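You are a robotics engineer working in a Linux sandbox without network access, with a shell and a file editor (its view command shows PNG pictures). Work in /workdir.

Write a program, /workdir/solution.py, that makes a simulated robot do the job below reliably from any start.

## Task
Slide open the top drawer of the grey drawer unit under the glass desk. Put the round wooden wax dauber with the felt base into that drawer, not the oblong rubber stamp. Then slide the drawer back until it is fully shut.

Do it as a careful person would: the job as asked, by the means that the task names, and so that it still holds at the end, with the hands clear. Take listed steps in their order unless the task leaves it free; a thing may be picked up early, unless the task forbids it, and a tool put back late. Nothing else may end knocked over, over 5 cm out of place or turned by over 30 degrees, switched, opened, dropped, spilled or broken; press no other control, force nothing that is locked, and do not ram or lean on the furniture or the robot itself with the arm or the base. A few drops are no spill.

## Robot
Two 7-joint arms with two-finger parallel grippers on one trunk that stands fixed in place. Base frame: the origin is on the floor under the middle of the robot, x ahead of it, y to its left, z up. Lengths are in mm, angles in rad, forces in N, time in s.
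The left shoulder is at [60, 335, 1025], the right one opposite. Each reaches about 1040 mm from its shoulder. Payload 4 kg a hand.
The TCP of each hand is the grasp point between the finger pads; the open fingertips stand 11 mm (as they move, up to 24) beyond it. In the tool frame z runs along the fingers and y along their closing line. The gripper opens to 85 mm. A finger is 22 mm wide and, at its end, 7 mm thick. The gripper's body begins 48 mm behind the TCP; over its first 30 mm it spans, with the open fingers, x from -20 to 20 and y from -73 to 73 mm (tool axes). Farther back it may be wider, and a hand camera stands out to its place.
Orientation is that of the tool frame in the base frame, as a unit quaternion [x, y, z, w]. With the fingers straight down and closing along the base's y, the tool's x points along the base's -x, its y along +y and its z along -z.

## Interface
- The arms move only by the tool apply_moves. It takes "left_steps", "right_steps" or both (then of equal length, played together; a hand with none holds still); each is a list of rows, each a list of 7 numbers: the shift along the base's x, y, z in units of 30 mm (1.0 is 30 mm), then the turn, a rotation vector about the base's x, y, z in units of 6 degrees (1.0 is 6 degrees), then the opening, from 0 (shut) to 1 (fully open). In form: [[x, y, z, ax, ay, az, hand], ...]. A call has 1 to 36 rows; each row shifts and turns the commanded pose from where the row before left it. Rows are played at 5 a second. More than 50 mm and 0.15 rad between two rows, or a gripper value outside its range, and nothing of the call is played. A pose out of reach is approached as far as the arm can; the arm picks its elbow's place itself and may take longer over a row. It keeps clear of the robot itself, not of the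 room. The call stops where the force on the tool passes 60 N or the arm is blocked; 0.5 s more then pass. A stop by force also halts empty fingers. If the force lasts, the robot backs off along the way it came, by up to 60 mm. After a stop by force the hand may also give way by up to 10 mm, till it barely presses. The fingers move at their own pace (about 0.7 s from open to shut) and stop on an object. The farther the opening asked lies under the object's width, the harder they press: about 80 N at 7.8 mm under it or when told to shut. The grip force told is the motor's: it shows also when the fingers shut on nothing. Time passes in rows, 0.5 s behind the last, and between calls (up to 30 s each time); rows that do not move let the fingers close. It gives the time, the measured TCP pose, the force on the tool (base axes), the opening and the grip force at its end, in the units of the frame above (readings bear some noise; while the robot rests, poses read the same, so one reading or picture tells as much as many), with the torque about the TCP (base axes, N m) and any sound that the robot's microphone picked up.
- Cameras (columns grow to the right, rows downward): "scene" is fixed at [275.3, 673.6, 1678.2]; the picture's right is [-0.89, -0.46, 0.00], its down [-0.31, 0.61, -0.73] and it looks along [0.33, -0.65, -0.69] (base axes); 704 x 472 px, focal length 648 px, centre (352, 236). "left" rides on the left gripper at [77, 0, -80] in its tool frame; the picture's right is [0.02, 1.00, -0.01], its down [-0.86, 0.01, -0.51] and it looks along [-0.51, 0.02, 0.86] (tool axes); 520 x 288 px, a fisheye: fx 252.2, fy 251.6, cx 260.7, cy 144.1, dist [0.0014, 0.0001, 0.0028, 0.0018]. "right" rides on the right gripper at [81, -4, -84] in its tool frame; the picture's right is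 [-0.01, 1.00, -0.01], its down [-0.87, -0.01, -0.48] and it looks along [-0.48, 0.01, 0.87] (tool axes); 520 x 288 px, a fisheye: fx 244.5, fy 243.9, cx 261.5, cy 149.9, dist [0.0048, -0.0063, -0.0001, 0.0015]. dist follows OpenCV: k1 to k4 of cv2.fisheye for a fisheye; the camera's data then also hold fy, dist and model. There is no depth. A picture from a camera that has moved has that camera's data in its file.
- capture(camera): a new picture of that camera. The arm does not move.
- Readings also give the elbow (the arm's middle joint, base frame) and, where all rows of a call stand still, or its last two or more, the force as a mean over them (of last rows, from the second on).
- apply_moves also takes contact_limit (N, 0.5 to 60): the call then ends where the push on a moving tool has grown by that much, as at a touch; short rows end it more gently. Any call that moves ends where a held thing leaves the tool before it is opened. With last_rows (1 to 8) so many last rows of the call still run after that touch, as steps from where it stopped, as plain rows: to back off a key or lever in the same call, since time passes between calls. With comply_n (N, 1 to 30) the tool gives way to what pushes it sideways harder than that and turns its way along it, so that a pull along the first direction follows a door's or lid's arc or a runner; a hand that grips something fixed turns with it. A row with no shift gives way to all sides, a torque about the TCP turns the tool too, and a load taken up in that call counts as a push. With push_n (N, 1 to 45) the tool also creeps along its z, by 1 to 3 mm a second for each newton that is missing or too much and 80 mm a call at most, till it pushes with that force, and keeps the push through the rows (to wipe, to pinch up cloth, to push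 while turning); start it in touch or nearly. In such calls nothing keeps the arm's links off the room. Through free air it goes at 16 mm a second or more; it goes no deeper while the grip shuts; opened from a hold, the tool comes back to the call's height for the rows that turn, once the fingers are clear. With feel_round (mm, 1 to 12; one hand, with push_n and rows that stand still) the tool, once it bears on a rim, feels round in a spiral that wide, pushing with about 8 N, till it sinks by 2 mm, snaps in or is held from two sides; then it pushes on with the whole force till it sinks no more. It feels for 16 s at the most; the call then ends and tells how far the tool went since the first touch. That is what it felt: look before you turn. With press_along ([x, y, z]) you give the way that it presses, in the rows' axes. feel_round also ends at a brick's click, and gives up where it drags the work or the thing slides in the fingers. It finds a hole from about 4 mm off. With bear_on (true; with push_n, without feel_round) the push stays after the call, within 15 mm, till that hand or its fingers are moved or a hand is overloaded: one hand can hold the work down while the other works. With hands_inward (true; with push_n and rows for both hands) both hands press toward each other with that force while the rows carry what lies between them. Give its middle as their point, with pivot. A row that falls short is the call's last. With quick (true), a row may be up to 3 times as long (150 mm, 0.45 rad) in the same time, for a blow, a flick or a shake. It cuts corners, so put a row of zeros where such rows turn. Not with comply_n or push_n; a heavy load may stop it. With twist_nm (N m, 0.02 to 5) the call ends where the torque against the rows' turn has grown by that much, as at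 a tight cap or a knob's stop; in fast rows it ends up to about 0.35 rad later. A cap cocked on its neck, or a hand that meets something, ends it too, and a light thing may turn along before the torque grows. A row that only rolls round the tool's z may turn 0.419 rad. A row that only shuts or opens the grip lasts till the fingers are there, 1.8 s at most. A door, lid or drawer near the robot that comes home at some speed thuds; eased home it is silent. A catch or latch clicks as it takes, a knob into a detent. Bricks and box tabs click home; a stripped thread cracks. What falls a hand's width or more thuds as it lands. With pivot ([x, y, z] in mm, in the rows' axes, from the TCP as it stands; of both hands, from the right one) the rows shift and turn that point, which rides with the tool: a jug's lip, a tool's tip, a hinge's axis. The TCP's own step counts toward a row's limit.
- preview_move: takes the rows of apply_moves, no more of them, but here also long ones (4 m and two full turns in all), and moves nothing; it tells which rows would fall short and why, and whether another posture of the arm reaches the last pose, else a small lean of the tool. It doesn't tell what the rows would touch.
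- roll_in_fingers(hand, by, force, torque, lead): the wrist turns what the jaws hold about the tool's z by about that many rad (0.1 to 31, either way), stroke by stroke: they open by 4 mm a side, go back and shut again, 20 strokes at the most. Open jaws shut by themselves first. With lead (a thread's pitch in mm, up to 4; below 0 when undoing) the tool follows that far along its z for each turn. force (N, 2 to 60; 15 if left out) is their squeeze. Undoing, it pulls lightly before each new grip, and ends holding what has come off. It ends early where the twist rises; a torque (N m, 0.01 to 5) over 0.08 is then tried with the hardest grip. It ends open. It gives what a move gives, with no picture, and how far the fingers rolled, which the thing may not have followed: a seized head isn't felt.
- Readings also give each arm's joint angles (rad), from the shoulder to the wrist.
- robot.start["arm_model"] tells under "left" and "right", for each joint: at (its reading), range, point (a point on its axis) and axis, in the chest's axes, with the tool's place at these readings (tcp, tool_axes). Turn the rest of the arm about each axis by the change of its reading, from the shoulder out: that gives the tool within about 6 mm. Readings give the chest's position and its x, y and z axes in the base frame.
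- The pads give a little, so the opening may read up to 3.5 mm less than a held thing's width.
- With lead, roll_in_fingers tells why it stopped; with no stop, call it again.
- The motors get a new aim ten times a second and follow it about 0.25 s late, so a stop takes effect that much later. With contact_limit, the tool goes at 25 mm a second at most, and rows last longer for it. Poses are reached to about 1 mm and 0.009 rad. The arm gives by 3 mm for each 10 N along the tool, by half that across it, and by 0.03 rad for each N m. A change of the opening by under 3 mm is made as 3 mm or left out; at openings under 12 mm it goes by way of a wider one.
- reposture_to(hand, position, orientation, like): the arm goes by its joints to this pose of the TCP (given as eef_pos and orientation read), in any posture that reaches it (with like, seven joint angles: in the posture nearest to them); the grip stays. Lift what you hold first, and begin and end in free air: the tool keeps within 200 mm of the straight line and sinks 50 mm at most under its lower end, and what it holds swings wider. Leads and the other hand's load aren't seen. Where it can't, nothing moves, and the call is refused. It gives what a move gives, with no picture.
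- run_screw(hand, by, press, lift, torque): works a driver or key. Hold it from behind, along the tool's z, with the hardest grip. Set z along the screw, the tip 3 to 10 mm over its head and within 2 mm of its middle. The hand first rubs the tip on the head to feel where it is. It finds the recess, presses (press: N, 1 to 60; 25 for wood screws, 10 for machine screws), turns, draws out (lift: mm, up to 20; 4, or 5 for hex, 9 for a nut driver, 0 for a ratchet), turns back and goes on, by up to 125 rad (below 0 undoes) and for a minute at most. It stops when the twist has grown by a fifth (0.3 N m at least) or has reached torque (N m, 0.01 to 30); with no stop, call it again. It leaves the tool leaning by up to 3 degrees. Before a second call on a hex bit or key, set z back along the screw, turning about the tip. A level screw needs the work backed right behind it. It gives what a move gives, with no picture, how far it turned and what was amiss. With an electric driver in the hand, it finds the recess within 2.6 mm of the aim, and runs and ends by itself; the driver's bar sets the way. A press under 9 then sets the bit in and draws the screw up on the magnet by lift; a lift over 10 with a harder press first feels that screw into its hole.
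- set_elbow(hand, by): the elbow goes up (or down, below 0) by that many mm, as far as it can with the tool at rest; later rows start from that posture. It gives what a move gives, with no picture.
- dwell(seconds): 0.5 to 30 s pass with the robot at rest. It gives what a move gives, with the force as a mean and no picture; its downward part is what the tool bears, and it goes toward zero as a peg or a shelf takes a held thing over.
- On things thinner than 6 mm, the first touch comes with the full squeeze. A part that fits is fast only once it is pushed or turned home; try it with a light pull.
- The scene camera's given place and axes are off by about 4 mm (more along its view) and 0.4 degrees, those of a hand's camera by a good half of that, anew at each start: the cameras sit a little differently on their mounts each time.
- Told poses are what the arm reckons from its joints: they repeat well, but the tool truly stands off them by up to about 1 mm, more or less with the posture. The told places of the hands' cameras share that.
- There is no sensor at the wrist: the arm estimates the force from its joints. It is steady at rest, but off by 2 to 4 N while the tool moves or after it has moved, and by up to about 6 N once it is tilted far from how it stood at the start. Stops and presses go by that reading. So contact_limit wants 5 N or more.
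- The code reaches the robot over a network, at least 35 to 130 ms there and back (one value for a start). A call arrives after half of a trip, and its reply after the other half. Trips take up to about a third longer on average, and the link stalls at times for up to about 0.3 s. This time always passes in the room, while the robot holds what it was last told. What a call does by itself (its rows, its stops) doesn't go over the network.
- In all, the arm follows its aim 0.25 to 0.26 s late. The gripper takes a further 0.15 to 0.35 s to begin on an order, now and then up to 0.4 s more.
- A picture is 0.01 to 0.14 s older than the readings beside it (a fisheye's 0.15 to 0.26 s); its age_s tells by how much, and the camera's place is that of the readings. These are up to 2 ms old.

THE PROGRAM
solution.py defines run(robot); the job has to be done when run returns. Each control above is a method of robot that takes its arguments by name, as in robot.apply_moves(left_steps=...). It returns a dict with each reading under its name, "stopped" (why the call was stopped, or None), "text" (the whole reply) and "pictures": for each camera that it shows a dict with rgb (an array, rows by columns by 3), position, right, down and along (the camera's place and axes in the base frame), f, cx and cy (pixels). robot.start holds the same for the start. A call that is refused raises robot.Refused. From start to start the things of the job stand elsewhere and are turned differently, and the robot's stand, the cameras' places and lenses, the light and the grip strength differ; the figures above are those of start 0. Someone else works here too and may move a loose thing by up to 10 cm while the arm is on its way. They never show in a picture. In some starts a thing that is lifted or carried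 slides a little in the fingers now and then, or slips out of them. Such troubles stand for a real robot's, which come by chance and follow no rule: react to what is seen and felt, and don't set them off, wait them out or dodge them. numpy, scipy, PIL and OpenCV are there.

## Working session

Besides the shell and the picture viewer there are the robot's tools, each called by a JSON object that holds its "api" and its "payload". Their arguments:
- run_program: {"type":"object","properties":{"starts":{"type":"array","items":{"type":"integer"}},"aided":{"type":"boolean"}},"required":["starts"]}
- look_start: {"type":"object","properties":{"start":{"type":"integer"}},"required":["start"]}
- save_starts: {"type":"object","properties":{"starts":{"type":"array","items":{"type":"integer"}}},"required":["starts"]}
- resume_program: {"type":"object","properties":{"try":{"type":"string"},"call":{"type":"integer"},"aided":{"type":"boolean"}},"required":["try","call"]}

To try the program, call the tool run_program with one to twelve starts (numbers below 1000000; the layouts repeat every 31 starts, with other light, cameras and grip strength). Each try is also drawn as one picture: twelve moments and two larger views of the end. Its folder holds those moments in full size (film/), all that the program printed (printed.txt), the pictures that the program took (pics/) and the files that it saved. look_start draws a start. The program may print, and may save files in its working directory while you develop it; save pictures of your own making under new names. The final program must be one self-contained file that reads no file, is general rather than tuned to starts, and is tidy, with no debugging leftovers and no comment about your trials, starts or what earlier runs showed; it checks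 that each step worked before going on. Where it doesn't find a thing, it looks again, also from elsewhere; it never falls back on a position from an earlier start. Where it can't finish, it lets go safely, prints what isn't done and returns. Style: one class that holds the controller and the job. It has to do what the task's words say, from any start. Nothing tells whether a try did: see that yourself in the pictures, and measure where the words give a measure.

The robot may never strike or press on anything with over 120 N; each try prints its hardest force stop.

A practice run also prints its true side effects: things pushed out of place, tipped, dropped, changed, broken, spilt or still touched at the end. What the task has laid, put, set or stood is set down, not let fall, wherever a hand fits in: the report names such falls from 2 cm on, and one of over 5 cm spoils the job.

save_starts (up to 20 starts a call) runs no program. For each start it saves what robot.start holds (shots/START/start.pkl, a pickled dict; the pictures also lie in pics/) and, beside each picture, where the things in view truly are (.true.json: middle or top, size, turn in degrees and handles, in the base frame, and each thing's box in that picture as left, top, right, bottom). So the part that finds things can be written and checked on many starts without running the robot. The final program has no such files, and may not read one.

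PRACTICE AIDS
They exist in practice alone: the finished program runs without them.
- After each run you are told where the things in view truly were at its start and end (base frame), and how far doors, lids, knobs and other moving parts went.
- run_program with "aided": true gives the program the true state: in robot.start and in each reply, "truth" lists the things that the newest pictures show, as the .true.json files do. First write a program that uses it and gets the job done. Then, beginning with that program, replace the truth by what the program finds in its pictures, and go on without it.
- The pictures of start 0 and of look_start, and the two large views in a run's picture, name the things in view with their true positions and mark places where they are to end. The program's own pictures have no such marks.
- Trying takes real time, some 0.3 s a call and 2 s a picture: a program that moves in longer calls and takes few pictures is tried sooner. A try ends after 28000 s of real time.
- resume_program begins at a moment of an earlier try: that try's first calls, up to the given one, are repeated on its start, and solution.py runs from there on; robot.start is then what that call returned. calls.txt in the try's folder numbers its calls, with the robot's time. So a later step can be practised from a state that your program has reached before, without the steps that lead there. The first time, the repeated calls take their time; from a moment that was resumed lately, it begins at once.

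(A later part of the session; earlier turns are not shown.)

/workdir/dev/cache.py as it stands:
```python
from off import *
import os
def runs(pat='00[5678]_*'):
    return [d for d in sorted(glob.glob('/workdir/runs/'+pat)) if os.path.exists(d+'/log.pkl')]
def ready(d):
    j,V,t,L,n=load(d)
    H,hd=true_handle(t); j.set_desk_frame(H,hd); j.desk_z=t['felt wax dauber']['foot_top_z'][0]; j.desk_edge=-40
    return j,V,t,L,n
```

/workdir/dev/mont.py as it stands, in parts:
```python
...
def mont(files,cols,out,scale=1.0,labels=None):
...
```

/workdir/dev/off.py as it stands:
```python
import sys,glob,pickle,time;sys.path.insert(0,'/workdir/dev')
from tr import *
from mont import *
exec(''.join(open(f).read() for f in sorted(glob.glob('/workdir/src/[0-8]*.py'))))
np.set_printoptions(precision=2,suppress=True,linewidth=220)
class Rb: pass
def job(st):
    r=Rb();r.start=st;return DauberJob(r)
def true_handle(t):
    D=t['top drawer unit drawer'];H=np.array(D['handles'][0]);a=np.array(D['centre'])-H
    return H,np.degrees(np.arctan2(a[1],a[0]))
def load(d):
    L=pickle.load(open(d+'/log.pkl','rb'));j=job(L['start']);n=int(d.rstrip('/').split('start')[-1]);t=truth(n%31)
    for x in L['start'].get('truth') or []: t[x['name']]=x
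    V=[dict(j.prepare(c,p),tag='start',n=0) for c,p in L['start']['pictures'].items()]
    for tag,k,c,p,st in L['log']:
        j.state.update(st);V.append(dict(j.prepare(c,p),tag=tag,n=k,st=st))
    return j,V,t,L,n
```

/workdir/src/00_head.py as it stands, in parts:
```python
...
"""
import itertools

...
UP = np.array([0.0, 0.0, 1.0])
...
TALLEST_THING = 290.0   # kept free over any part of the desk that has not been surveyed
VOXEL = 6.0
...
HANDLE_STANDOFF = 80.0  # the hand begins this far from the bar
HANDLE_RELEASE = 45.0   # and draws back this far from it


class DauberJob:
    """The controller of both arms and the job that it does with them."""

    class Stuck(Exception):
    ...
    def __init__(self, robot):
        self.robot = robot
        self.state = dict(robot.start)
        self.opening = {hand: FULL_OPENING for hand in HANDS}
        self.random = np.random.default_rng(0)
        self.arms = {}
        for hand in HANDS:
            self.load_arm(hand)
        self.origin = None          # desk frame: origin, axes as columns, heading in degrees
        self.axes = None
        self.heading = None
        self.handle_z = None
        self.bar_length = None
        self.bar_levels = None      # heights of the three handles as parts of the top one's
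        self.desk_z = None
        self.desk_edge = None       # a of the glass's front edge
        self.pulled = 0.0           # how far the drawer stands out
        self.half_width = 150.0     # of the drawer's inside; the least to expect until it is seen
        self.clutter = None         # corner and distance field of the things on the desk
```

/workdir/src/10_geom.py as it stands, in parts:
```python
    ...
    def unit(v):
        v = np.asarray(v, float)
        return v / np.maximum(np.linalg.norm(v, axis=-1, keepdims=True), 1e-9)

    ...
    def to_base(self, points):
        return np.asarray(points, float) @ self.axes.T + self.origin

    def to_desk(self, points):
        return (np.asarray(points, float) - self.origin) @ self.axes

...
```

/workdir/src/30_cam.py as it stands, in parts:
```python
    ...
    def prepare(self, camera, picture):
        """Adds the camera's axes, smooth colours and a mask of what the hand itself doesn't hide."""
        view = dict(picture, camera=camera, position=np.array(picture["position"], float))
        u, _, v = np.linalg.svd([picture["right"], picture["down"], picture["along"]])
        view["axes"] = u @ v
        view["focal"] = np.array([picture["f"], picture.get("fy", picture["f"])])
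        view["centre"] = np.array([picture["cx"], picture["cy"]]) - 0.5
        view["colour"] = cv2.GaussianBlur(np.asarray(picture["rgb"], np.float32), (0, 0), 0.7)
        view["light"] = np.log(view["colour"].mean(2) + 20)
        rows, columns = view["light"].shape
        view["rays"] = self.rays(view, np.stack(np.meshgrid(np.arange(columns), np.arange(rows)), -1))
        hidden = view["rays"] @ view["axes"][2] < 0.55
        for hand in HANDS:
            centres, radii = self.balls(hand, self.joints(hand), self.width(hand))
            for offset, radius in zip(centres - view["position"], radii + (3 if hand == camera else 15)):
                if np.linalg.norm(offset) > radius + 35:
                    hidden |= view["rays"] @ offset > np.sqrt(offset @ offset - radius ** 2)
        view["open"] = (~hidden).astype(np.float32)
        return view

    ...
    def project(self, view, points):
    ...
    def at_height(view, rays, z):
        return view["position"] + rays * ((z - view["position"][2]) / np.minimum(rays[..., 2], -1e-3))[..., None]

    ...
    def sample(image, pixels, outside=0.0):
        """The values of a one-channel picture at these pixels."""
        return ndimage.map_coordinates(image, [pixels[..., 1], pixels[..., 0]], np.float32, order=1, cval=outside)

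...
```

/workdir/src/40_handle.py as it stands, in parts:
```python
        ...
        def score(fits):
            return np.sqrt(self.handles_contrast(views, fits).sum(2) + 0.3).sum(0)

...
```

```bash
cd /workdir; python3 - <<'E'
s=open('src/30_cam.py').read()
s=s.replace('''        rows, columns = view["light"].shape
''','''        view["warmth"] = np.log((view["colour"][..., 0] + 15) / (view["colour"][..., 2] + 15))
        rows, columns = view["light"].shape
''')
open('src/30_cam.py','w').write(s)
E
cat > src/45_desk.py <<'E'
    # ------------------------------------------------------------------ the desk and what stands on it

    def measure_desk(self, views):
        """Finds the front edge of the bluish glass and its height; tells whether two views show it."""
        a, z = np.arange(-130.0, 40.0, 2.0), np.arange(1.33 * self.handle_z, 1.72 * self.handle_z, 2.0)
        points = self.to_base(np.stack(np.meshgrid(a, np.arange(-240, 800, 30), z, indexing="ij"), -1))
        scores = []
        for view in views:
            pixels = self.project(view, points)
            seen = ndimage.minimum_filter1d(self.sample(view["open"], pixels), 9, axis=0)
            step = -ndimage.gaussian_filter1d(self.sample(view["warmth"], pixels), 1.5, axis=0, order=1)
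            scores.append((np.tanh(step / 0.05) * seen).sum(1) / (seen.sum(1) + 6))
        best = np.unravel_index(np.argmax(np.sum(scores, 0)), scores[0].shape)
        if sum(score[best] > 0.08 for score in scores) < 2:
            return False
        self.desk_edge, self.desk_z = a[best[0]], z[best[1]]
        self.dbg = [round(float(score[best]), 2) for score in scores]  # DEV
        return True

E
cat > dev/t_desk.py <<'E'
from cache import *
for d in runs('00[78]_*'):
    j,V,t,L,n=ready(d);z=j.desk_z;s=d[-11:]
    for tags in (('start',),('start','first'),('start','first','high'),('first','high','low')):
        t0=time.time();ok=j.measure_desk([v for v in V if v['tag'] in tags])
        s+=f' | {int(ok)} a{j.desk_edge:.0f} dz{j.desk_z-z:.0f}'+(f' {j.dbg}' if len(tags)==2 else '')
    print(s,round(time.time()-t0,1))
E
cd dev; python3 t_desk.py
```

```text
/007_start1 | 1 a-100 dz80 | 1 a-20 dz-8 [-0.0, 0.56, 0.48, 0.65] | 1 a-20 dz-8 | 1 a-20 dz-6 0.2
007_start10 | 1 a-50 dz-5 | 1 a-50 dz-5 [0.52, 0.41, 0.56, 0.58] | 1 a-50 dz-5 | 1 a-50 dz-7 0.1
007_start12 | 1 a6 dz-35 | 1 a-20 dz-9 [0.6, 0.45, 0.44, 0.71] | 1 a-22 dz-7 | 1 a-22 dz-11 0.2
007_start22 | 1 a-4 dz-13 | 1 a-12 dz-3 [0.59, 0.55, 0.53, 0.61] | 1 a-14 dz1 | 1 a-14 dz-7 0.2
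007_start26 | 1 a-20 dz-36 | 1 a-24 dz-32 [0.67, 0.37, 0.6, 0.65] | 1 a-24 dz-32 | 0 a-24 dz-32 0.0
/007_start4 | 1 a-102 dz34 | 1 a-58 dz-4 [0.68, 0.37, 0.56, 0.61] | 1 a-60 dz-2 | 1 a-62 dz-4 0.2
/008_start0 | 1 a-68 dz7 | 1 a-60 dz-1 [0.62, 0.32, 0.27, 0.5] | 1 a-56 dz-7 | 1 a-50 dz5 0.2
008_start12 | 1 a6 dz-35 | 1 a-20 dz-7 [0.55, 0.39, 0.55, 0.72] | 1 a-22 dz-7 | 1 a-22 dz-11 0.2
008_start19 | 1 a28 dz-97 | 1 a-36 dz3 [0.39, 0.49, 0.11, 0.69] | 1 a-18 dz-13 | 1 a-18 dz-11 0.2
008_start21 | 1 a-50 dz-17 | 1 a-52 dz-15 [0.66, 0.49, 0.63, 0.71] | 1 a-54 dz-11 | 1 a-54 dz-7 0.2
008_start23 | 1 a-38 dz-33 | 1 a-48 dz-1 [0.41, 0.29, 0.54, 0.66] | 1 a-54 dz-19 | 1 a-50 dz-3 0.2
008_start24 | 1 a-44 dz18 | 1 a-24 dz-28 [0.32, 0.3, 0.16, 0.68] | 1 a-22 dz-30 | 1 a-22 dz-22 0.1
008_start26 | 1 a-20 dz-36 | 1 a-24 dz-32 [0.67, 0.37, 0.6, 0.66] | 1 a-32 dz-22 | 1 a-30 dz-8 0.1
008_start29 | 1 a-28 dz-27 | 1 a-22 dz-35 [0.74, 0.49, 0.4, 0.61] | 1 a-24 dz-3 | 1 a-26 dz-5 0.2
008_start30 | 1 a22 dz-61 | 1 a-10 dz-9 [0.33, 0.61, 0.62, 0.7] | 1 a-12 dz-5 | 1 a-12 dz-11 0.2
/008_start6 | 1 a-52 dz19 | 1 a-44 dz9 [0.61, 0.6, 0.47, 0.27] | 1 a-30 dz-11 | 1 a-30 dz-3 0.2
/008_start8 | 1 a-24 dz-36 | 1 a-46 dz-12 [0.71, 0.35, 0.49, 0.69] | 1 a-48 dz-10 | 1 a-46 dz-6 0.2
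/008_start9 | 1 a-36 dz7 | 1 a-30 dz1 [0.66, 0.43, 0.35, 0.4] | 1 a-16 dz-13 | 1 a-14 dz-7 0.2
```

```bash
cd /workdir; cat > src/45_desk.py <<'E'
    # ------------------------------------------------------------------ the desk and what stands on it

    def grid(self, a, b, z):
        return self.to_base(np.stack(np.meshgrid(a, b, z, indexing="ij"), -1))

    def measure_desk(self, views):
        """Finds the height at which the views of the desk top agree, and on that level the front edge
        of the bluish glass; tells whether both show clearly."""
        def agreement(heights, cell):
            points = self.grid(np.arange(-100, 460, cell), np.arange(-400, 900, cell), heights)
            patterns = []
            for view in views:
                pixels = self.project(view, points)
                seen = ndimage.minimum_filter(self.sample(view["open"], pixels), (7, 7, 1))
                detail = ndimage.gaussian_filter(self.sample(view["warmth"], pixels), (0.8, 0.8, 0))
                patterns.append(seen * np.tanh((detail - ndimage.gaussian_filter(detail, (2, 2, 0))) / 0.1))
            shared = np.square(np.sum(patterns, 0)) - np.sum(np.square(patterns), 0)
            return heights[np.argmax(shared.sum((0, 1)))]

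        z = agreement(np.arange(1.3 * self.handle_z, 1.75 * self.handle_z, 6), 7)
        z = agreement(z + np.arange(-8.0, 9.0), 4)
        a = np.arange(-130.0, 60.0, 2.0)
        line = self.grid(a, np.arange(-240, 800, 15), [z])[:, :, 0]
        steps, weights = 0.0, 10.0
        for view in views:
            pixels = self.project(view, line)
            seen = ndimage.minimum_filter1d(self.sample(view["open"], pixels), 9, axis=0)
            step = -ndimage.gaussian_filter1d(self.sample(view["warmth"], pixels), 2, axis=0, order=1)
            steps, weights = steps + (np.tanh(step / 0.04) * seen).sum(1), weights + seen.sum(1)
        self.dbg = round(float((steps / weights).max()), 2)  # DEV
        if (steps / weights).max() < 0.1:
            return False
        self.desk_z, self.desk_edge = z, a[np.argmax(steps / weights)]
        return True

E
cd dev; python3 t_desk.py
```

```text
/007_start1 | 1 a-94 dz72 | 1 a-22 dz-2 0.54 | 1 a-22 dz-0 | 1 a-22 dz2 1.1
007_start10 | 1 a-66 dz10 | 1 a-54 dz12 0.43 | 1 a-50 dz10 | 1 a-52 dz2 0.9
007_start12 | 1 a-8 dz-92 | 1 a-26 dz1 0.65 | 1 a-28 dz3 | 1 a-28 dz4 0.9
007_start22 | 1 a-20 dz9 | 1 a-24 dz14 0.65 | 1 a-22 dz15 | 1 a-20 dz5 1.1
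007_start26 | 1 a-18 dz-37 | 1 a-42 dz-4 0.71 | 1 a-42 dz-4 | 1 a-16 dz-122 0.2
/007_start4 | 1 a-50 dz-15 | 1 a-66 dz3 0.68 | 1 a-66 dz3 | 1 a-64 dz2 1.1
/008_start0 | 1 a-58 dz-6 | 1 a-62 dz0 0.59 | 1 a-46 dz6 | 1 a-50 dz2 1.0
008_start12 | 1 a-8 dz-92 | 1 a-28 dz1 0.64 | 1 a-26 dz2 | 1 a-28 dz3 0.9
008_start19 | 1 a-90 dz45 | 1 a-30 dz-4 0.52 | 1 a-24 dz-4 | 1 a-24 dz3 1.2
008_start21 | 1 a-58 dz-8 | 1 a-68 dz3 0.67 | 1 a-66 dz4 | 1 a-58 dz6 1.2
008_start23 | 1 a-54 dz12 | 1 a-54 dz13 0.58 | 1 a-50 dz8 | 1 a-52 dz2 1.0
008_start24 | 1 a-34 dz2 | 1 a-30 dz-1 0.51 | 1 a-20 dz-1 | 1 a-18 dz-1 1.0
008_start26 | 1 a-18 dz-37 | 1 a-42 dz-4 0.72 | 1 a-32 dz-0 | 1 a-32 dz2 0.9
008_start29 | 1 a38 dz-97 | 1 a-22 dz-8 0.66 | 1 a-30 dz4 | 1 a-30 dz4 1.3
008_start30 | 1 a32 dz-77 | 1 a-18 dz4 0.73 | 1 a-16 dz5 | 1 a-18 dz3 1.2
/008_start6 | 1 a-46 dz11 | 1 a-34 dz-6 0.6 | 1 a-34 dz-2 | 1 a-30 dz2 1.0
/008_start8 | 1 a16 dz-78 | 1 a-62 dz4 0.66 | 1 a-58 dz2 | 1 a-50 dz1 1.1
/008_start9 | 1 a-38 dz9 | 1 a-22 dz-6 0.56 | 1 a-20 dz-6 | 1 a-18 dz-0 1.0
```

```bash
cd /workdir/dev; cat > t_prof.py <<'E'
from cache import *
S=[]
for d in runs('008_*'):
    j,V,t,L,n=ready(d)
    if n in (9,23): continue
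    W=L['truth']['felt wax dauber'];c=np.array(W['centre']);foot=np.r_[c[:2],W['foot_top_z'][0]]
    for v in V:
        if v['tag'] not in('low',): continue
        off=c-v['position'];dist=np.linalg.norm(off)
        sel=v['rays']@off>np.sqrt(dist**2-48**2)
        if sel.sum()<500 or v['open'][sel].min()<1: continue
        w=v['warmth'][sel];lo,hi=np.percentile(w,[30,88])
        S.append((v['position']-foot,v['rays'][sel][::2],dist,np.clip((w[::2]-lo)/(hi-lo)*2-.5,0,1),W['size'][0]/2,W['size'][2],v['axes']))
print(len(S))
def prof(p): return np.array([0,p[0],p[1],p[2],p[3],p[4],1]),np.array([p[5],1,p[6],p[6],p[7],p[8],p[9]])
def res(s,p,o):
    eye,rays,dist,m,R,H,ax=s
    pts=eye+o@ax[:2]+rays[:,None]*(dist+np.arange(-40,41,2.))[:,None]
    zs,rs=prof(p)
    gap=np.maximum(np.hypot(pts[...,0],pts[...,1])-R*np.interp(pts[...,2]/H,zs,rs),np.abs(pts[...,2]-H/2)-H/2).min(1)
    return .5-.5*np.tanh(gap/1.5)-m
p=np.array([.24,.4,.62,.78,.93,.96,.42,.6,.7,.55]);O=np.zeros((len(S),2))
for it in range(3):
    O=np.array([optimize.least_squares(lambda o:res(s,p,o),o0+.01,loss='soft_l1',f_scale=.3).x for s,o0 in zip(S,O)])
    r=optimize.least_squares(lambda p:np.concatenate([res(s,p,o) for s,o in zip(S,O)]),p,loss='soft_l1',f_scale=.3,max_nfev=12);p=r.x;print(p,r.cost,O.mean(0),O.std(0))
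E
time python3 t_prof.py
```

```text
22
[0.24 0.43 0.59 0.76 0.91 0.88 0.46 0.72 0.69 0.28] 123.07667731718568 [-0.26 -0.43] [1.77 1.99]
[0.24 0.42 0.58 0.76 0.91 0.88 0.46 0.72 0.69 0.24] 118.40412282980198 [-0.25 -0.3 ] [1.74 2.05]
[0.24 0.42 0.58 0.75 0.9  0.89 0.46 0.72 0.69 0.22] 117.54111629146563 [-0.24 -0.21] [1.74 2.06]
real	0m23.491s
user	0m26.308s
sys	0m0.299s
```

```bash
cd /workdir; python3 - <<'E'
s=open('src/00_head.py').read()
s=s.replace('''HANDLE_RELEASE = 45.0   # and draws back this far from it
''','''HANDLE_RELEASE = 45.0   # and draws back this far from it
DAUBER_LEVELS = np.array([0.0, 0.24, 0.42, 0.58, 0.75, 0.9, 1.0])   # its turned shape: parts of its height
DAUBER_RADII = np.array([0.89, 1.0, 0.46, 0.46, 0.72, 0.69, 0.25])  # and, at these, of its base's radius

Sighting = collections.namedtuple("Sighting", "middle axis radius height match")
''').replace('import itertools','import collections\nimport itertools')
s=s.replace('''        self.clutter = None ''','''        self.dauber = None          # its latest sighting
        self.clutter = None ''')
open('src/00_head.py','w').write(s)
E
cat > src/50_dauber.py <<'E'
    # ------------------------------------------------------------------ finding the dauber

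    def warm_spots(self, views, low, high, z):
        """Places over a level patch of the desk frame at which a small wood-coloured thing may stand."""
        points = self.grid(np.arange(low[0], high[0], 4), np.arange(low[1], high[1], 4), [z + 25])[:, :, 0]
        total, weight = 0.0, 1.0
        for view in views:
            pixels = self.project(view, points)
            seen = self.sample(view["open"], pixels)
            warmth = seen * self.sample(view["warmth"], pixels)
            core, around = (ndimage.gaussian_filter(warmth, size) / (ndimage.gaussian_filter(seen, size) + 1e-3)
                            for size in (2.5, 8))
            total, weight = total + seen * np.tanh((core - around) / 0.25), weight + seen
        score = ndimage.gaussian_filter(total / weight, 1.5)
        peaks = (score == ndimage.maximum_filter(score, 11)) & (score > 0.08)
        return points[peaks][np.argsort(-score[peaks])[:6]]

    @staticmethod
    def cut_out(view, middle):
        """The eye, the rays round a place and how much of a warm thing at that place each one shows."""
        offset = middle - view["position"]
        miss = np.linalg.norm(np.cross(view["rays"], offset), axis=-1)
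        window = (miss < 62) & (view["rays"] @ offset > 0) & (view["open"] > 0)
        miss, rays, warmth = miss[window], view["rays"][window], view["warmth"][window]
        if (miss < 20).sum() < 0.4 * np.pi * (20 * view["f"] / np.linalg.norm(offset)) ** 2:
            return None
        ground, wood = np.percentile(warmth, 25), np.percentile(warmth[miss < 20], 55)
        share = np.clip(2 * (warmth - ground) / np.clip(wood - ground, 0.18, 0.9) - 0.5, 0, 1)
        keep = np.linspace(0, len(rays) - 1, min(len(rays), 1500)).astype(int)
        return view["position"], rays[keep], share[keep]

    @staticmethod
    def outline_gap(eye, rays, dauber):
        """By how much each ray passes outside the dauber."""
        start = eye - dauber.middle
        reach = np.arange(-36, 37, 3.0) - (rays @ start)[:, None]
        level = start @ dauber.axis + reach * (rays @ dauber.axis)[:, None]
        radius = np.sqrt(np.maximum(start @ start + reach * (reach + 2 * (rays @ start)[:, None]) - level ** 2, 0))
        outline = dauber.radius * np.interp(level / dauber.height + 0.5, DAUBER_LEVELS, DAUBER_RADII)
        return np.maximum(radius - outline, np.abs(level) - dauber.height / 2).min(1)

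    def outline_match(self, cut, dauber):
        """1 where the warm thing fills the dauber's outline and ends there, less where it doesn't."""
        eye, rays, share = cut
        gap = self.outline_gap(eye, rays, dauber)
        inside, beside = gap < -1.5, (gap > 1.5) & (gap < 10)
        return (share[inside].sum() - share[beside].sum()) / (inside.sum() + 1)

    def fit_dauber(self, views, spot, z, lying):
        """The dauber that best explains the views, standing or lying near a spot on a level at height z."""
        cuts = [cut for cut in (self.cut_out(view, spot) for view in views) if cut]
        size, spread = ((23, 52), (4, 9)) if self.dauber is None else (self.dauber[2:4], (0.7, 1.5))

        def shape(fit):
            x, y, level, radius, height, turn = fit
            axis = self.unit([np.cos(turn), np.sin(turn), -0.22]) if lying else UP
            return Sighting(np.array([x, y, level + (0.85 * radius if lying else height / 2)]), axis, radius, height, 0)

        def misses(fit):
            drawn = [(0.5 - 0.5 * np.tanh(self.outline_gap(eye, rays, shape(fit)) / 3) - share) * 40 / len(rays) ** 0.5
                     for eye, rays, share in cuts]
            return np.concatenate(drawn + [(fit[2:5] - np.r_[z, size]) / np.r_[2, spread]])

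        fit = min((np.r_[spot[:2], z, size, turn] for turn in np.radians(range(0, 360 if lying else 1, 30))),
                  key=lambda guess: np.square(misses(guess)).sum())
        count, matches = len(cuts), []
        for _ in range(2):
            fit = optimize.least_squares(misses, fit, x_scale=[1, 1, 1, 1, 1, 0.05], ftol=1e-3, max_nfev=12,
                                         method="trf").x
            matches = [self.outline_match(cut, shape(fit)) for cut in cuts]
            cuts = [cut for cut, match in zip(cuts, matches) if match > max(matches) - 0.25]
        better_half = sorted(matches + [0] * (count + 1), reverse=True)[:count // 2 + 1]
        self.dbg = np.round(matches, 2)  # DEV
        return shape(fit)._replace(match=float(np.mean(better_half)))

E
cat > dev/t_daub.py <<'E'
from cache import *
for d in runs(sys.argv[1]):
    j,V,t,L,n=ready(d);z=j.desk_z;W=L['truth']['felt wax dauber']
    for tags in (('first','high'),('first','high','low')):
        U=[v for v in V if v['tag'] in tags]
        if len(U)<2: continue
        j.measure_desk(U);t0=time.time();s=f'{d[-11:]} {len(U)}';o=[]
        for k,p in enumerate(j.warm_spots(U,(j.desk_edge,-400),(520,900),j.desk_z)):
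            f=j.fit_dauber(U,p,j.desk_z,False)
            if np.linalg.norm(p-W['centre'])<30: s+=f' #{k} m{f.match:.2f} e{np.round(f.middle-W["centre"],1)} r{f.radius-W["size"][0]/2:.1f} h{f.height-W["size"][2]:.1f}'
            else: o.append((f.match,f' | {f.match:.2f} {j.to_desk(f.middle)[:2].round()} {f.radius:.0f}x{f.height:.0f}'))
        print(s+''.join(x[1] for x in sorted(o)[::-1][:2]),round(time.time()-t0,1))
E
cd dev; python3 t_daub.py '008*'
```

```text
/008_start0 3 #3 m0.96 e[-3.1 -1.6  5.4] r0.8 h-13.8 | 0.84 [286. 356.] 42x38 | 0.83 [288. 356.] 43x29 0.8
/008_start0 6 #1 m0.98 e[-0.3 -1.9 -1.2] r0.3 h-2.0 | 0.88 [295. 358.] 46x34 | 0.80 [297. 356.] 45x29 1.6
008_start12 3 #1 m0.98 e[-2.3  4.4 13.1] r1.1 h-3.1 | 0.97 [509. 471.] 42x33 | 0.91 [330. 369.] 43x35 0.8
008_start12 6 #1 m0.96 e[-1.4 -1.5  2.5] r1.1 h-0.0 | 0.91 [522. 474.] 43x21 | 0.86 [341. 371.] 45x33 1.5
008_start19 4 #1 m0.97 e[-2.   3.4 -1.3] r0.5 h-5.0 | 0.81 [ 262. -385.] 54x39 | 0.80 [ -52. -312.] 40x39 0.8
008_start19 7 #0 m0.98 e[-1.7  3.1 -1.3] r-0.1 h-1.5 | 0.89 [ 385. -227.] 55x38 | 0.81 [ 115. -411.] 44x85 1.7
008_start21 4 #3 m0.99 e[ 2.7 -0.1  3.9] r0.5 h-3.1 | 0.95 [284. 354.] 45x37 | 0.94 [284. 353.] 44x43 1.0
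008_start21 7 #0 m0.99 e[ 1.8 -0.9  5. ] r0.3 h0.2 | 0.93 [286. 354.] 46x34 | 0.91 [287. 353.] 46x36 2.0
008_start23 4 #1 m0.99 e[-1.4 -2.8  0.3] r0.7 h0.2 | 0.94 [277. 148.] 60x58 | 0.93 [272. 186.] 58x74 1.2
008_start23 6 #0 m0.99 e[-0.5 -2.8  0.3] r0.6 h2.6 | 0.92 [280. 145.] 60x38 | 0.90 [277. 180.] 63x35 1.7
008_start24 4 | 0.93 [349. 189.] 60x41 | 0.90 [342. 167.] 67x38 1.2
008_start24 6 #0 m0.95 e[-1.  -2.1 -1.8] r0.8 h-2.6 | 0.83 [371. 178.] 70x10 | 0.82 [299. 320.] 40x27 1.5
008_start26 4 #1 m0.95 e[-0.7 -1.2 -1.7] r1.3 h-9.8 | 0.90 [294. 314.] 38x32 | 0.88 [ 339. -268.] 49x77 1.0
008_start26 6 #0 m0.97 e[-0.8 -0.9 -0.4] r0.3 h0.5 | 0.90 [ 73. 919.] 47x51 | 0.87 [298. 314.] 39x28 1.5
008_start29 4 #3 m0.97 e[-3.7 -1.   6. ] r0.0 h-1.0 | 0.95 [445. 436.] 35x27 | 0.89 [302. 312.] 40x39 0.9
008_start29 7 #0 m0.98 e[-2.5 -1.2  1.3] r-0.3 h-0.5 | 0.91 [448. 438.] 37x19 | 0.87 [307. 313.] 42x34 2.4
008_start30 4 #3 m0.98 e[-0.   2.1  3.7] r1.1 h-0.6 | 0.95 [341. 184.] 74x32 | 0.95 [326. 174.] 61x48 1.2
008_start30 7 #0 m0.98 e[-0.   1.6  1.5] r1.1 h-0.1 | 0.92 [449. 411.] 35x32 | 0.88 [333. 197.] 65x45 2.5
/008_start6 4 #4 m0.97 e[-1.1  0.1  1.6] r0.5 h-3.2 | 0.90 [302. 363.] 45x35 | 0.87 [ 99. 260.] 32x107 1.1
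/008_start6 6 #1 m0.97 e[-1.3  0.1  1. ] r0.5 h-1.8 | 0.86 [305. 363.] 46x35 | 0.81 [100. 259.] 33x90 1.6
/008_start8 3 | 0.93 [317. 231.] 55x90 | 0.93 [300. 372.] 42x42 0.9
/008_start8 6 #1 m0.95 e[ 0.2 -0.3 -0.6] r1.2 h-0.1 | 0.89 [302. 372.] 43x32 | 0.89 [302. 372.] 43x33 1.5
/008_start9 4 #3 m0.98 e[-0.6  1.  -7.6] r0.8 h-2.2 | 0.90 [ 351. -287.] 55x73 | 0.85 [345. 352.] 45x38 1.0
/008_start9 6 #0 m0.95 e[-1.5  1.1 -4. ] r0.3 h-1.9 | 0.86 [348. 352.] 45x37 | 0.84 [346. 353.] 46x37 1.4
```

```bash
cd /workdir/dev; cat > t_stamp.py <<'E'
from cache import *
ims=[];lab=[]
for d in runs('00[678]*'):
    j,V,t,L,n=ready(d);z=j.desk_z
    U=[v for v in V if v['tag'] in ('first','high','low')]
    if len(U)<4: continue
    P=j.warm_spots(U,(300,-160),(480,50),j.desk_z)
    if not len(P): continue
    p=P[0];s=f'{d[-11:]} {j.to_desk(p)[:2].round()}'
    for ly in (0,1):
        f=j.fit_dauber(U,p,j.desk_z,ly);s+=f' | m{f.match:.2f} {f.radius:.0f}x{f.height:.0f} dz{f.middle[2]-f.height/2-z:.0f} {j.dbg}'
    print(s)
    v=min([v for v in U if v['tag']=='low'],key=lambda v:np.linalg.norm(v['position']-p))
    ims.append(cv2.getRectSubPix(np.ascontiguousarray(v['rgb'][...,::-1]),(56,56),tuple(j.project(v,p))));lab.append(n)
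mont(ims,9,'/workdir/dev/o.png',3.0,lab)
E
python3 t_stamp.py
```

```text
/006_start1 [368. -56.] | m0.82 22x63 dz-3 [0.81 0.82 0.82 0.54 0.82 0.84 0.81 0.62] | m0.63 24x40 dz-7 [0.64 0.58 0.65 0.41 0.63 0.61 0.63 0.54]
006_start10 [352. -72.] | m0.78 21x65 dz-2 [0.78 0.8  0.8  0.76 0.72 0.68] | m0.64 22x53 dz-7 [0.63 0.58 0.67 0.7  0.51]
006_start20 [444. -80.] | m0.59 25x40 dz1 [0.74 0.53 0.54 0.53 0.54] | m0.70 23x45 dz-5 [0.88 0.63 0.63 0.67 0.63]
/007_start1 [368. -56.] | m0.82 22x62 dz-2 [0.84 0.8  0.81 0.81 0.84 0.72] | m0.62 24x41 dz-6 [0.64 0.57 0.62 0.63 0.59 0.58]
007_start10 [348. -68.] | m0.80 21x66 dz-1 [0.81 0.82 0.74 0.77 0.81 0.72] | m0.65 23x53 dz-8 [0.64 0.58 0.65 0.71 0.46]
007_start12 [424. -76.] | m0.00 16x-2 dz0 [-0.06 -0.26] | m0.41 30x30 dz4 [0.45 0.63 0.55]
007_start22 [388. -68.] | m0.68 22x54 dz-1 [0.64 0.63 0.65 0.68 0.64 0.71 0.7 ] | m0.61 24x41 dz-3 [0.63 0.58 0.63 0.57 0.51 0.56 0.58]
/007_start4 [396. -64.] | m0.78 25x70 dz-1 [0.79 0.75 0.78 0.72 0.75 0.81] | m0.39 24x49 dz-7 [0.9  0.65]
/008_start0 [408. -72.] | m0.63 18x77 dz-2 [0.83 0.82 0.86] | m0.45 20x92 dz-28 [0.89 0.92]
008_start12 [416. -72.] | m0.00 1x46 dz-0 [0.] | m0.17 23x14 dz12 [ 0.    0.   -0.12  0.16  0.36  0.15]
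008_start19 [428. -56.] | m0.36 26x39 dz-1 [0.8  0.62] | m0.36 25x42 dz-0 [0.81 0.64]
008_start21 [392. -72.] | m0.77 23x68 dz2 [0.78 0.8  0.74 0.64 0.75] | m0.66 23x48 dz-3 [0.76 0.58 0.7  0.61]
008_start23 [360. -64.] | m0.80 21x59 dz0 [0.81 0.81 0.8  0.79 0.76] | m0.62 25x42 dz-4 [0.63 0.58 0.65 0.59 0.59]
008_start24 [392. -72.] | m0.76 20x57 dz-1 [0.75 0.77 0.77 0.76 0.68] | m0.58 23x39 dz-6 [0.59 0.54 0.61 0.57 0.4 ]
008_start26 [392. -52.] | m0.82 22x61 dz-0 [0.81 0.82 0.8  0.83] | m0.61 29x39 dz1 [0.62 0.52 0.61 0.7 ]
008_start29 [380. -72.] | m0.83 18x65 dz1 [0.81 0.87 0.76 0.75 0.75 0.87] | m0.39 18x46 dz-6 [0.9  0.65]
008_start30 [384. -72.] | m0.81 21x66 dz-2 [0.83 0.83 0.82 0.75 0.78 0.73] | m0.65 21x59 dz-11 [0.7  0.61 0.69 0.6  0.43]
/008_start6 [404. -56.] | m0.53 25x42 dz1 [0.53 0.49 0.5  0.58 0.52 0.32] | m0.59 26x44 dz-7 [0.55 0.57 0.56 0.53 0.66 0.48]
/008_start8 [400. -56.] | m0.59 25x50 dz2 [0.58 0.58 0.57 0.51 0.61] | m0.59 24x49 dz-9 [0.64 0.56 0.6  0.55 0.56]
/008_start9 [432. -64.] | m0.59 29x44 dz-1 [0.85 0.66 0.86] | m0.71 25x48 dz-12 [0.8  0.57 0.65 0.72 0.66 0.58]
```

View /workdir/dev/o.png

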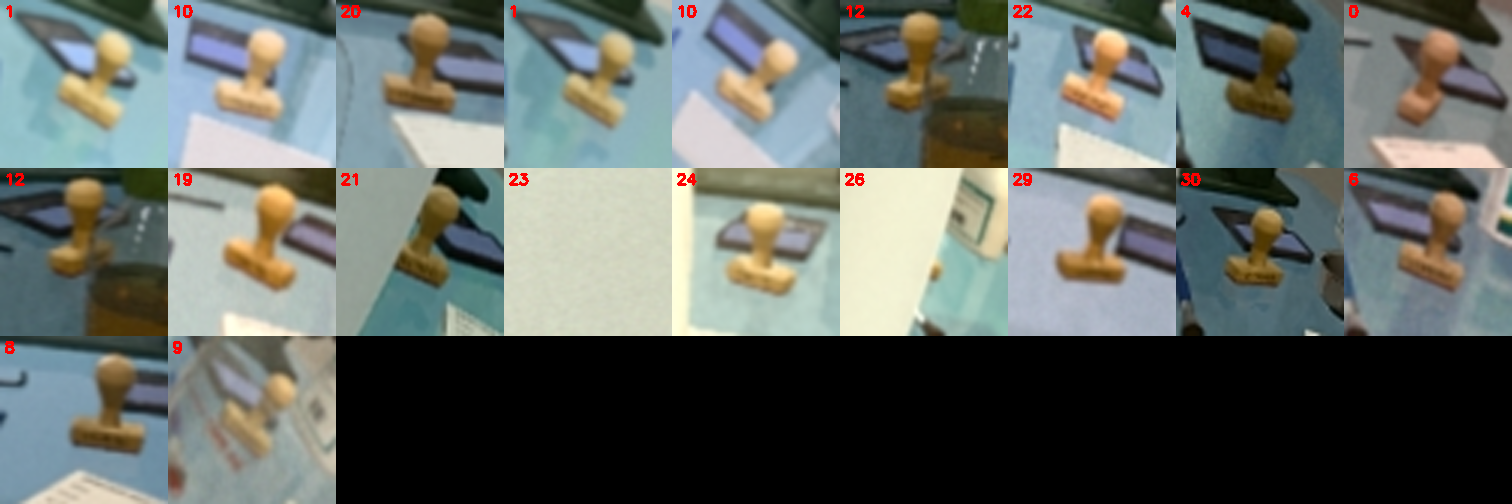

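```bash
cd /workdir/dev; cat > t_busy.py <<'E'
from cache import *
def busy(j,v):
    ab=j.to_desk(j.at_height(v,v['rays'],j.desk_z))
    on=(ab[...,0]>j.desk_edge+10)&(ab[...,0]<300)&(ab[...,1]>-280)&(ab[...,1]<750)&(v['open']>0)
    w,l=v['warmth'],v['light']
    glass=on&(w<np.percentile(w[on],60))
    w0,l0=np.median(w[glass]),np.median(l[glass])
    ws=cv2.GaussianBlur(w,(0,0),1.2)
    solid=(ws-w0>0.07+0.3*abs(w0))|(l-l0<-0.6)
    k=np.ones((7,7),np.uint8)
    line=np.maximum(cv2.morphologyEx(l,cv2.MORPH_BLACKHAT,k),0*cv2.morphologyEx(l,cv2.MORPH_TOPHAT,k))
    n=np.median(line[glass])
    lines=line>0.03+3*n
    im=np.ascontiguousarray(v['rgb'][...,::-1]).copy()
    im[solid]=im[solid]*.5+[0,0,120];im[lines&~solid]=[255,0,255];im[v['open']==0]//=3
    return im
ims=[];lab=[]
for d in sys.argv[1:]:
    j,V,t,L,n=ready('/workdir/runs/'+d)
    U=[v for v in V if v['tag'] in ('first','high','low')];j.measure_desk(U)
    for v in ([v for v in V if v['tag']=='high'][-1:]+[v for v in V if v['tag']=='low'][:2]):
        ims.append(busy(j,v));lab.append(n)
mont(ims,3,'/workdir/dev/o.png',0.9,lab)
E
python3 t_busy.py 008_start9 008_start24 008_start19 008_start0 008_start21 008_start8
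```

```text
(no output)
```

View /workdir/dev/o.png

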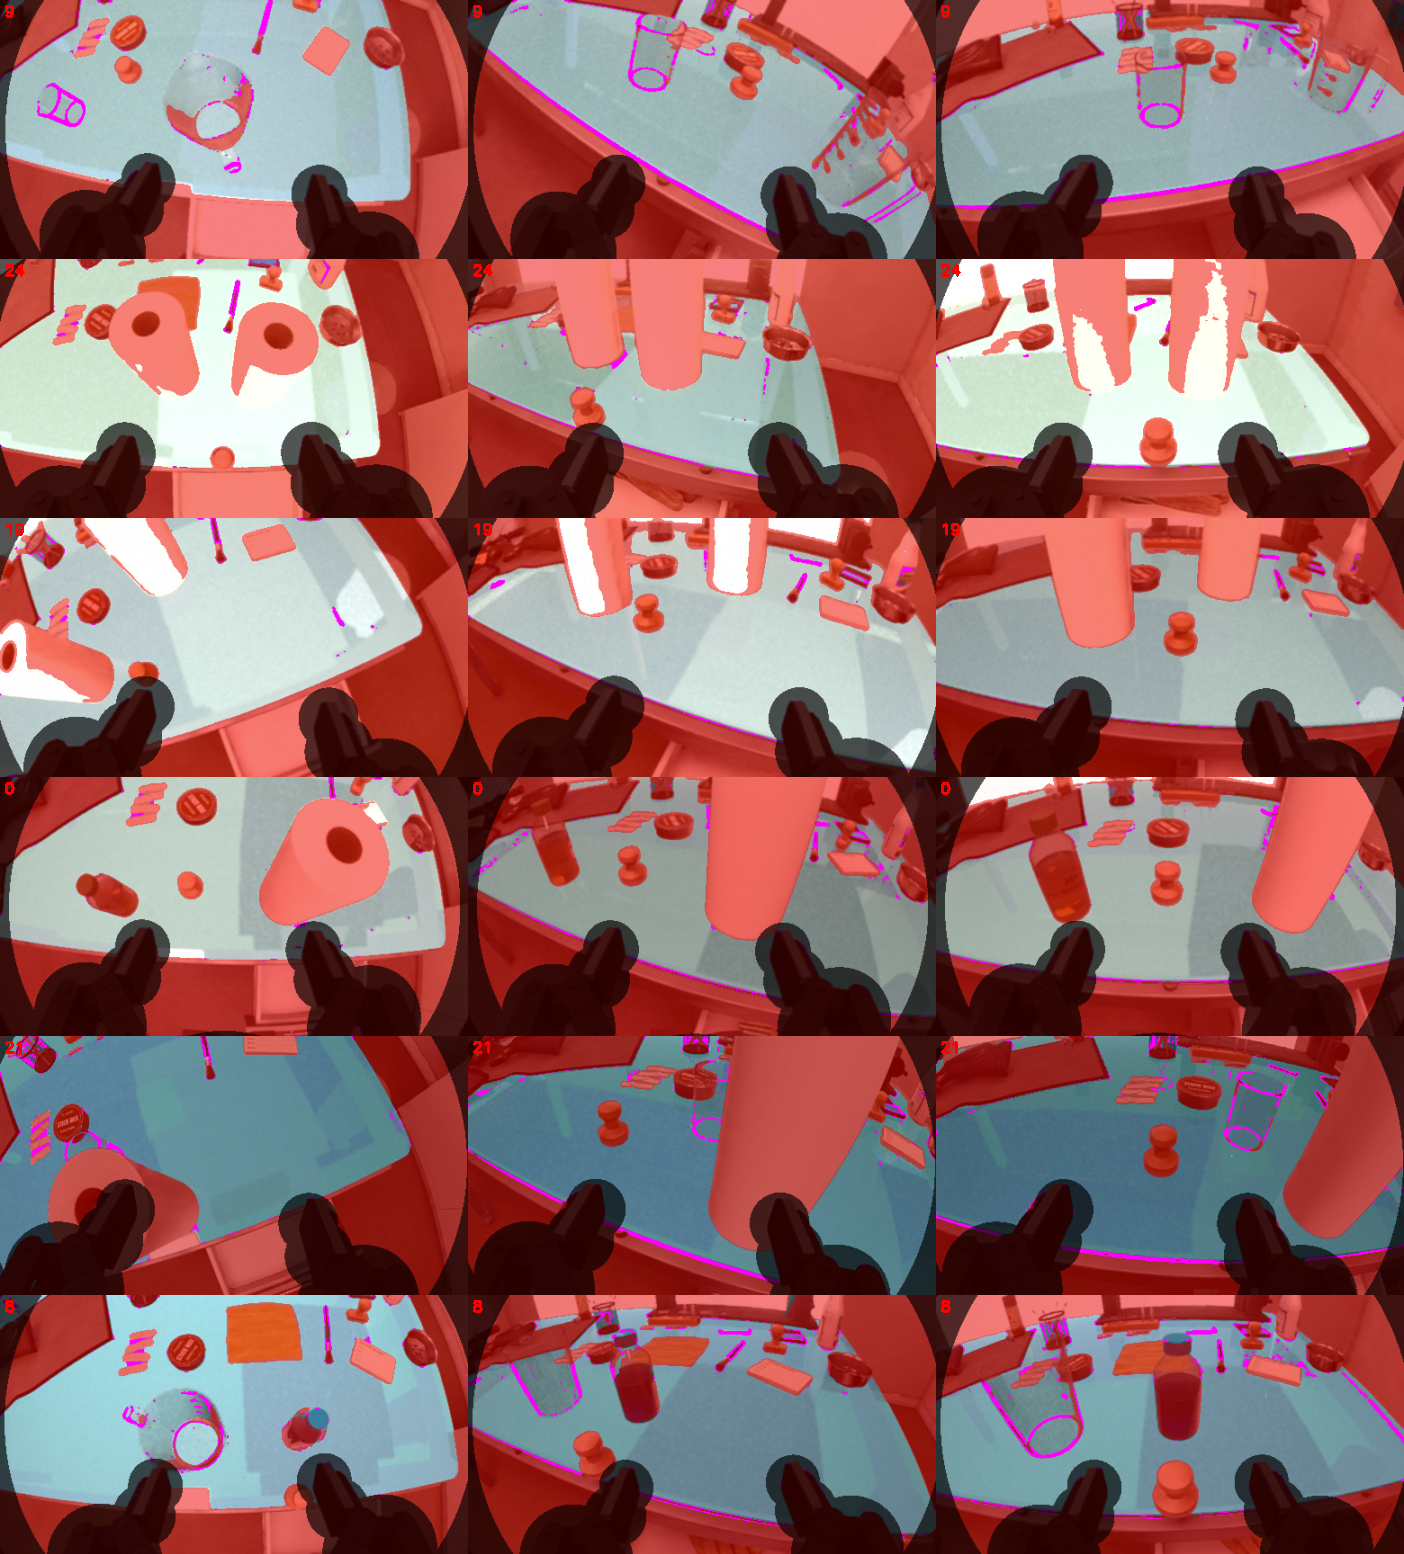

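```bash
cd /workdir; cat > src/47_clutter.py <<'E'
    def unlike_glass(self, view):
        """Masks of what is solid and of thin dark lines, which are all that shows of clear vessels."""
        warmth, light = cv2.GaussianBlur(view["warmth"], (0, 0), 1.2), view["light"]
        a, b, _ = np.moveaxis(self.to_desk(self.at_height(view, view["rays"], self.desk_z)), -1, 0)
        glass = (a > self.desk_edge + 10) & (a < 300) & (b > -280) & (b < 750) & (view["open"] > 0)
        if glass.sum() < 3000:
            return None
        glass &= warmth <= np.percentile(warmth[glass], 60)
        warmer, lighter = warmth - np.median(warmth[glass]), light - np.median(light[glass])
        solid = (warmer > 0.07 + 0.3 * abs(np.median(warmth[glass]))) | (warmer < -0.35) | (lighter < -0.7)
        solid |= (view["colour"][..., 0] > 249) & (lighter > 0.03)
        darker = cv2.morphologyEx(light, cv2.MORPH_BLACKHAT, np.ones((7, 7)))
        lines = darker > 0.02 + 3 * np.median(darker[glass])
        return (cv2.morphologyEx(np.float32(solid), cv2.MORPH_CLOSE, np.ones((7, 7))),
                cv2.dilate(np.float32(lines), np.ones((3, 3))))

    def map_clutter(self, views):
        """Maps the things on the desk but the dauber: space is free where bare glass shows through it."""
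        a, b = np.arange(self.desk_edge - 200, 520, VOXEL), np.arange(-450, 950, VOXEL)
        points = self.grid(a, b, self.desk_z + np.arange(3, TALLEST_THING, 2 * VOXEL))
        seen, free, lined = np.zeros(points.shape[:3]), np.zeros(points.shape[:3]), np.zeros(points.shape[:2])
        for view, masks in zip(views, map(self.unlike_glass, views)):
            if masks:
                pixels = self.project(view, points)
                shown = self.sample(view["open"], pixels)
                seen += shown
                free += shown * (1 - self.sample(masks[0], pixels))
                lined += shown[..., 0] * self.sample(masks[1], pixels[:, :, 0])
        heights = 2 * VOXEL * np.cumprod(free < 0.3 + 0.15 * seen, 2).sum(2)
        heights[a < self.desk_edge + 12] = 0
        heights[np.linalg.norm(points[:, :, 0, :2] - self.dauber.middle[:2], axis=-1) < 45] = 0
        heights = ndimage.grey_opening(heights, 3)
        heights = ndimage.grey_dilation(np.where(heights > 60, np.minimum(heights + 30, TALLEST_THING), heights), 3)
        lined /= seen[..., 0] + 0.5
        self.dbg = [lined, []]  # DEV
        for radius in range(24, 66, 3):
            off = np.abs(np.hypot(*np.ogrid[-14:15, -14:15]) * VOXEL - radius)
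            ring, beside = off < 4, (off > 9) & (off < 18)
            score = cv2.filter2D(lined, -1, ring / ring.sum() - beside / beside.sum())
            self.dbg[1].append(score)  # DEV
            feet = (score > 0.35) & (np.cumprod(free < 0.5 * seen, 2)[..., 0] == 0)
            if feet.any():
                with_handle = radius + 10 + 4 * np.clip(radius - 35, 0, 12)
                under = VOXEL * ndimage.distance_transform_edt(~feet) < with_handle
                heights[under] = np.maximum(heights[under], 4 * radius)
        self.dbg.append(heights)  # DEV
        filled = np.arange(0, TALLEST_THING + 200, VOXEL) < heights[..., None]
        field = VOXEL * (ndimage.distance_transform_edt(~filled) - ndimage.distance_transform_edt(filled))
        self.clutter = np.array([a[0], b[0], self.desk_z]), field

E
cat > dev/t_clut.py <<'E'
from cache import *
ims=[];lab=[]
for d in sum([runs(p) for p in sys.argv[1:]],[]):
    j,V,t,L,n=ready(d);W=L['truth']['felt wax dauber']
    U=[v for v in V if v['tag'] in ('first','high','low','survey')]
    if len(U)<4: continue
    j.measure_desk(U);j.dauber=j.fit_dauber(U,np.array(W['centre'],float),j.desk_z,False)
    t0=time.time();j.map_clutter(U);lined,S,H=j.dbg;S=np.array(S);corner=j.clutter[0]
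    im=cv2.applyColorMap(np.uint8(H/300*255),cv2.COLORMAP_TURBO);im[H==0]=(lined[H==0,None]*255)
    im=cv2.resize(im,None,fx=2,fy=2,interpolation=0);s=f'{n} {time.time()-t0:.1f}s'
    rest=S.max(0).copy()
    for k,x in {**t,**L['truth']}.items():
        if 'foot_top_z' in x and x['foot_top_z'][0]>j.desk_z-20 and np.diff(x['foot_top_z'])[0]>20:
            c=(j.to_desk(x['centre'])-corner)[:2]/VOXEL;i0,i1=np.round(c).astype(int)
            cv2.circle(im,(int(c[1]*2+1),int(c[0]*2+1)),int(max(x['size'][:2])/VOXEL),(255,255,255),1)
            if 'dauber' in k or i0>105: continue
            w=S[:,i0-6:i0+7,i1-6:i1+7].max((1,2));rest[i0-12:i0+13,i1-12:i1+13]=0
            s+=f" | {k[-8:]} {np.int_(x['size'])} H{H[i0-3:i0+4,i1-3:i1+4].max():.0f} ring {w.max():.2f} r{24+3*w.argmax()}"
    print(s,'rest %.2f'%rest.max());ims.append(np.ascontiguousarray(im[:50:-1,::-1]));lab.append(n)
mont(ims,3,'/workdir/dev/o.png',1.0,lab)
E
cd dev; python3 t_clut.py '008*' '007_start[14]' '007_start10' '007_start22' '006_start20' '005_start13'
```

```text
0 0.8s | hen roll [118 118 260] H290 ring 0.07 r57 | l bottle [ 63  63 156] H234 ring 0.29 r33 | ns brush [ 19  19 158] H0 ring 0.14 r24 |  wax tin [85 85 25] H60 ring 0.35 r33 rest 0.41
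12 0.7s | b beaker [ 80  76 102] H144 ring 0.59 r30 | hen roll [120 120 247] H290 ring 0.08 r24 | l bottle [ 64  64 148] H290 ring 0.36 r27 rest 0.38
19 0.8s | hen roll [120 120 239] H290 ring 0.08 r24 |  wax tin [81 81 24] H60 ring 0.23 r39 rest 0.36
21 0.8s | hen roll [115 115 255] H290 ring 0.09 r60 | b beaker [ 77  73 105] H132 ring 0.53 r30 | ns brush [ 19  19 171] H0 ring 0.13 r30 |  wax tin [83 83 27] H60 ring 0.38 r39 rest 0.46
23 0.8s | l bottle [ 55  55 134] H174 ring 0.33 r27 | e bottle [ 55  55 134] H162 ring 0.26 r27 | hen roll [104 104 224] H290 ring 0.06 r45 |  wax tin [72 72 23] H102 ring 0.37 r39 | ns brush [ 17  17 140] H0 ring 0.16 r24 | ste dish [96 94 42] H290 ring 0.27 r39 rest 0.43
24 0.7s | hen roll [103 103 204] H290 ring 0.08 r24 | ns brush [ 17  17 142] H36 ring 0.16 r24 | ste dish [100  98  37] H290 ring 0.18 r27 |  wax tin [77 77 22] H114 ring 0.41 r39 rest 0.34
26 0.7s | hen roll [107 107 205] H282 ring 0.10 r57 | ns brush [ 18  18 157] H0 ring 0.13 r24 |  wax tin [73 73 22] H48 ring 0.38 r39 rest 0.40
29 0.8s | b beaker [71 68 96] H132 ring 0.54 r30 | ns brush [ 18  18 147] H0 ring 0.21 r30 |  wax tin [78 78 26] H60 ring 0.36 r39 rest 0.38
30 0.8s | e bottle [ 55  55 123] H162 ring 0.39 r27 | hen roll [103 103 205] H290 ring 0.07 r24 | ns brush [ 17  17 156] H0 ring 0.18 r30 |  wax tin [71 71 23] H60 ring 0.33 r39 rest 0.40
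6 0.7s | l bottle [ 62  62 135] H186 ring 0.24 r33 | b beaker [77 73 93] H144 ring 0.59 r30 | ns brush [ 18  18 176] H0 ring 0.17 r24 |  wax tin [85 85 24] H60 ring 0.35 r39 rest 0.35
8 0.7s | ring jug [185 128 151] H204 ring 0.53 r48 | e bottle [ 64  64 144] H186 ring 0.24 r27 | ns brush [ 19  19 180] H0 ring 0.17 r51 |  wax tin [80 80 27] H60 ring 0.34 r39 rest 0.38
9 0.6s | ring jug [184 127 162] H0 ring 0.27 r45 | b beaker [ 79  75 106] H144 ring 0.64 r30 rest 0.49
1 0.7s | e bottle [ 55  55 135] H186 ring 0.20 r27 | ns brush [ 18  18 146] H0 ring 0.16 r36 |  wax tin [76 76 23] H48 ring 0.39 r39 rest 0.44
4 0.8s | l bottle [ 63  63 153] H150 ring 0.36 r27 | b beaker [ 79  75 105] H144 ring 0.53 r33 | ns brush [ 19  19 172] H0 ring 0.16 r42 |  wax tin [79 79 28] H60 ring 0.35 r39 | e bottle [ 63  63 153] H186 ring 0.22 r24 rest 0.31Traceback (most recent call last):
  File "/workdir/dev/t_clut.py", line 17, in <module>
    w=S[:,i0-6:i0+7,i1-6:i1+7].max((1,2));rest[i0-12:i0+13,i1-12:i1+13]=0
    return umr_maximum(a, axis, None, out, keepdims, initial, where)
ValueError: zero-size array to reduction operation maximum which has no identity
```

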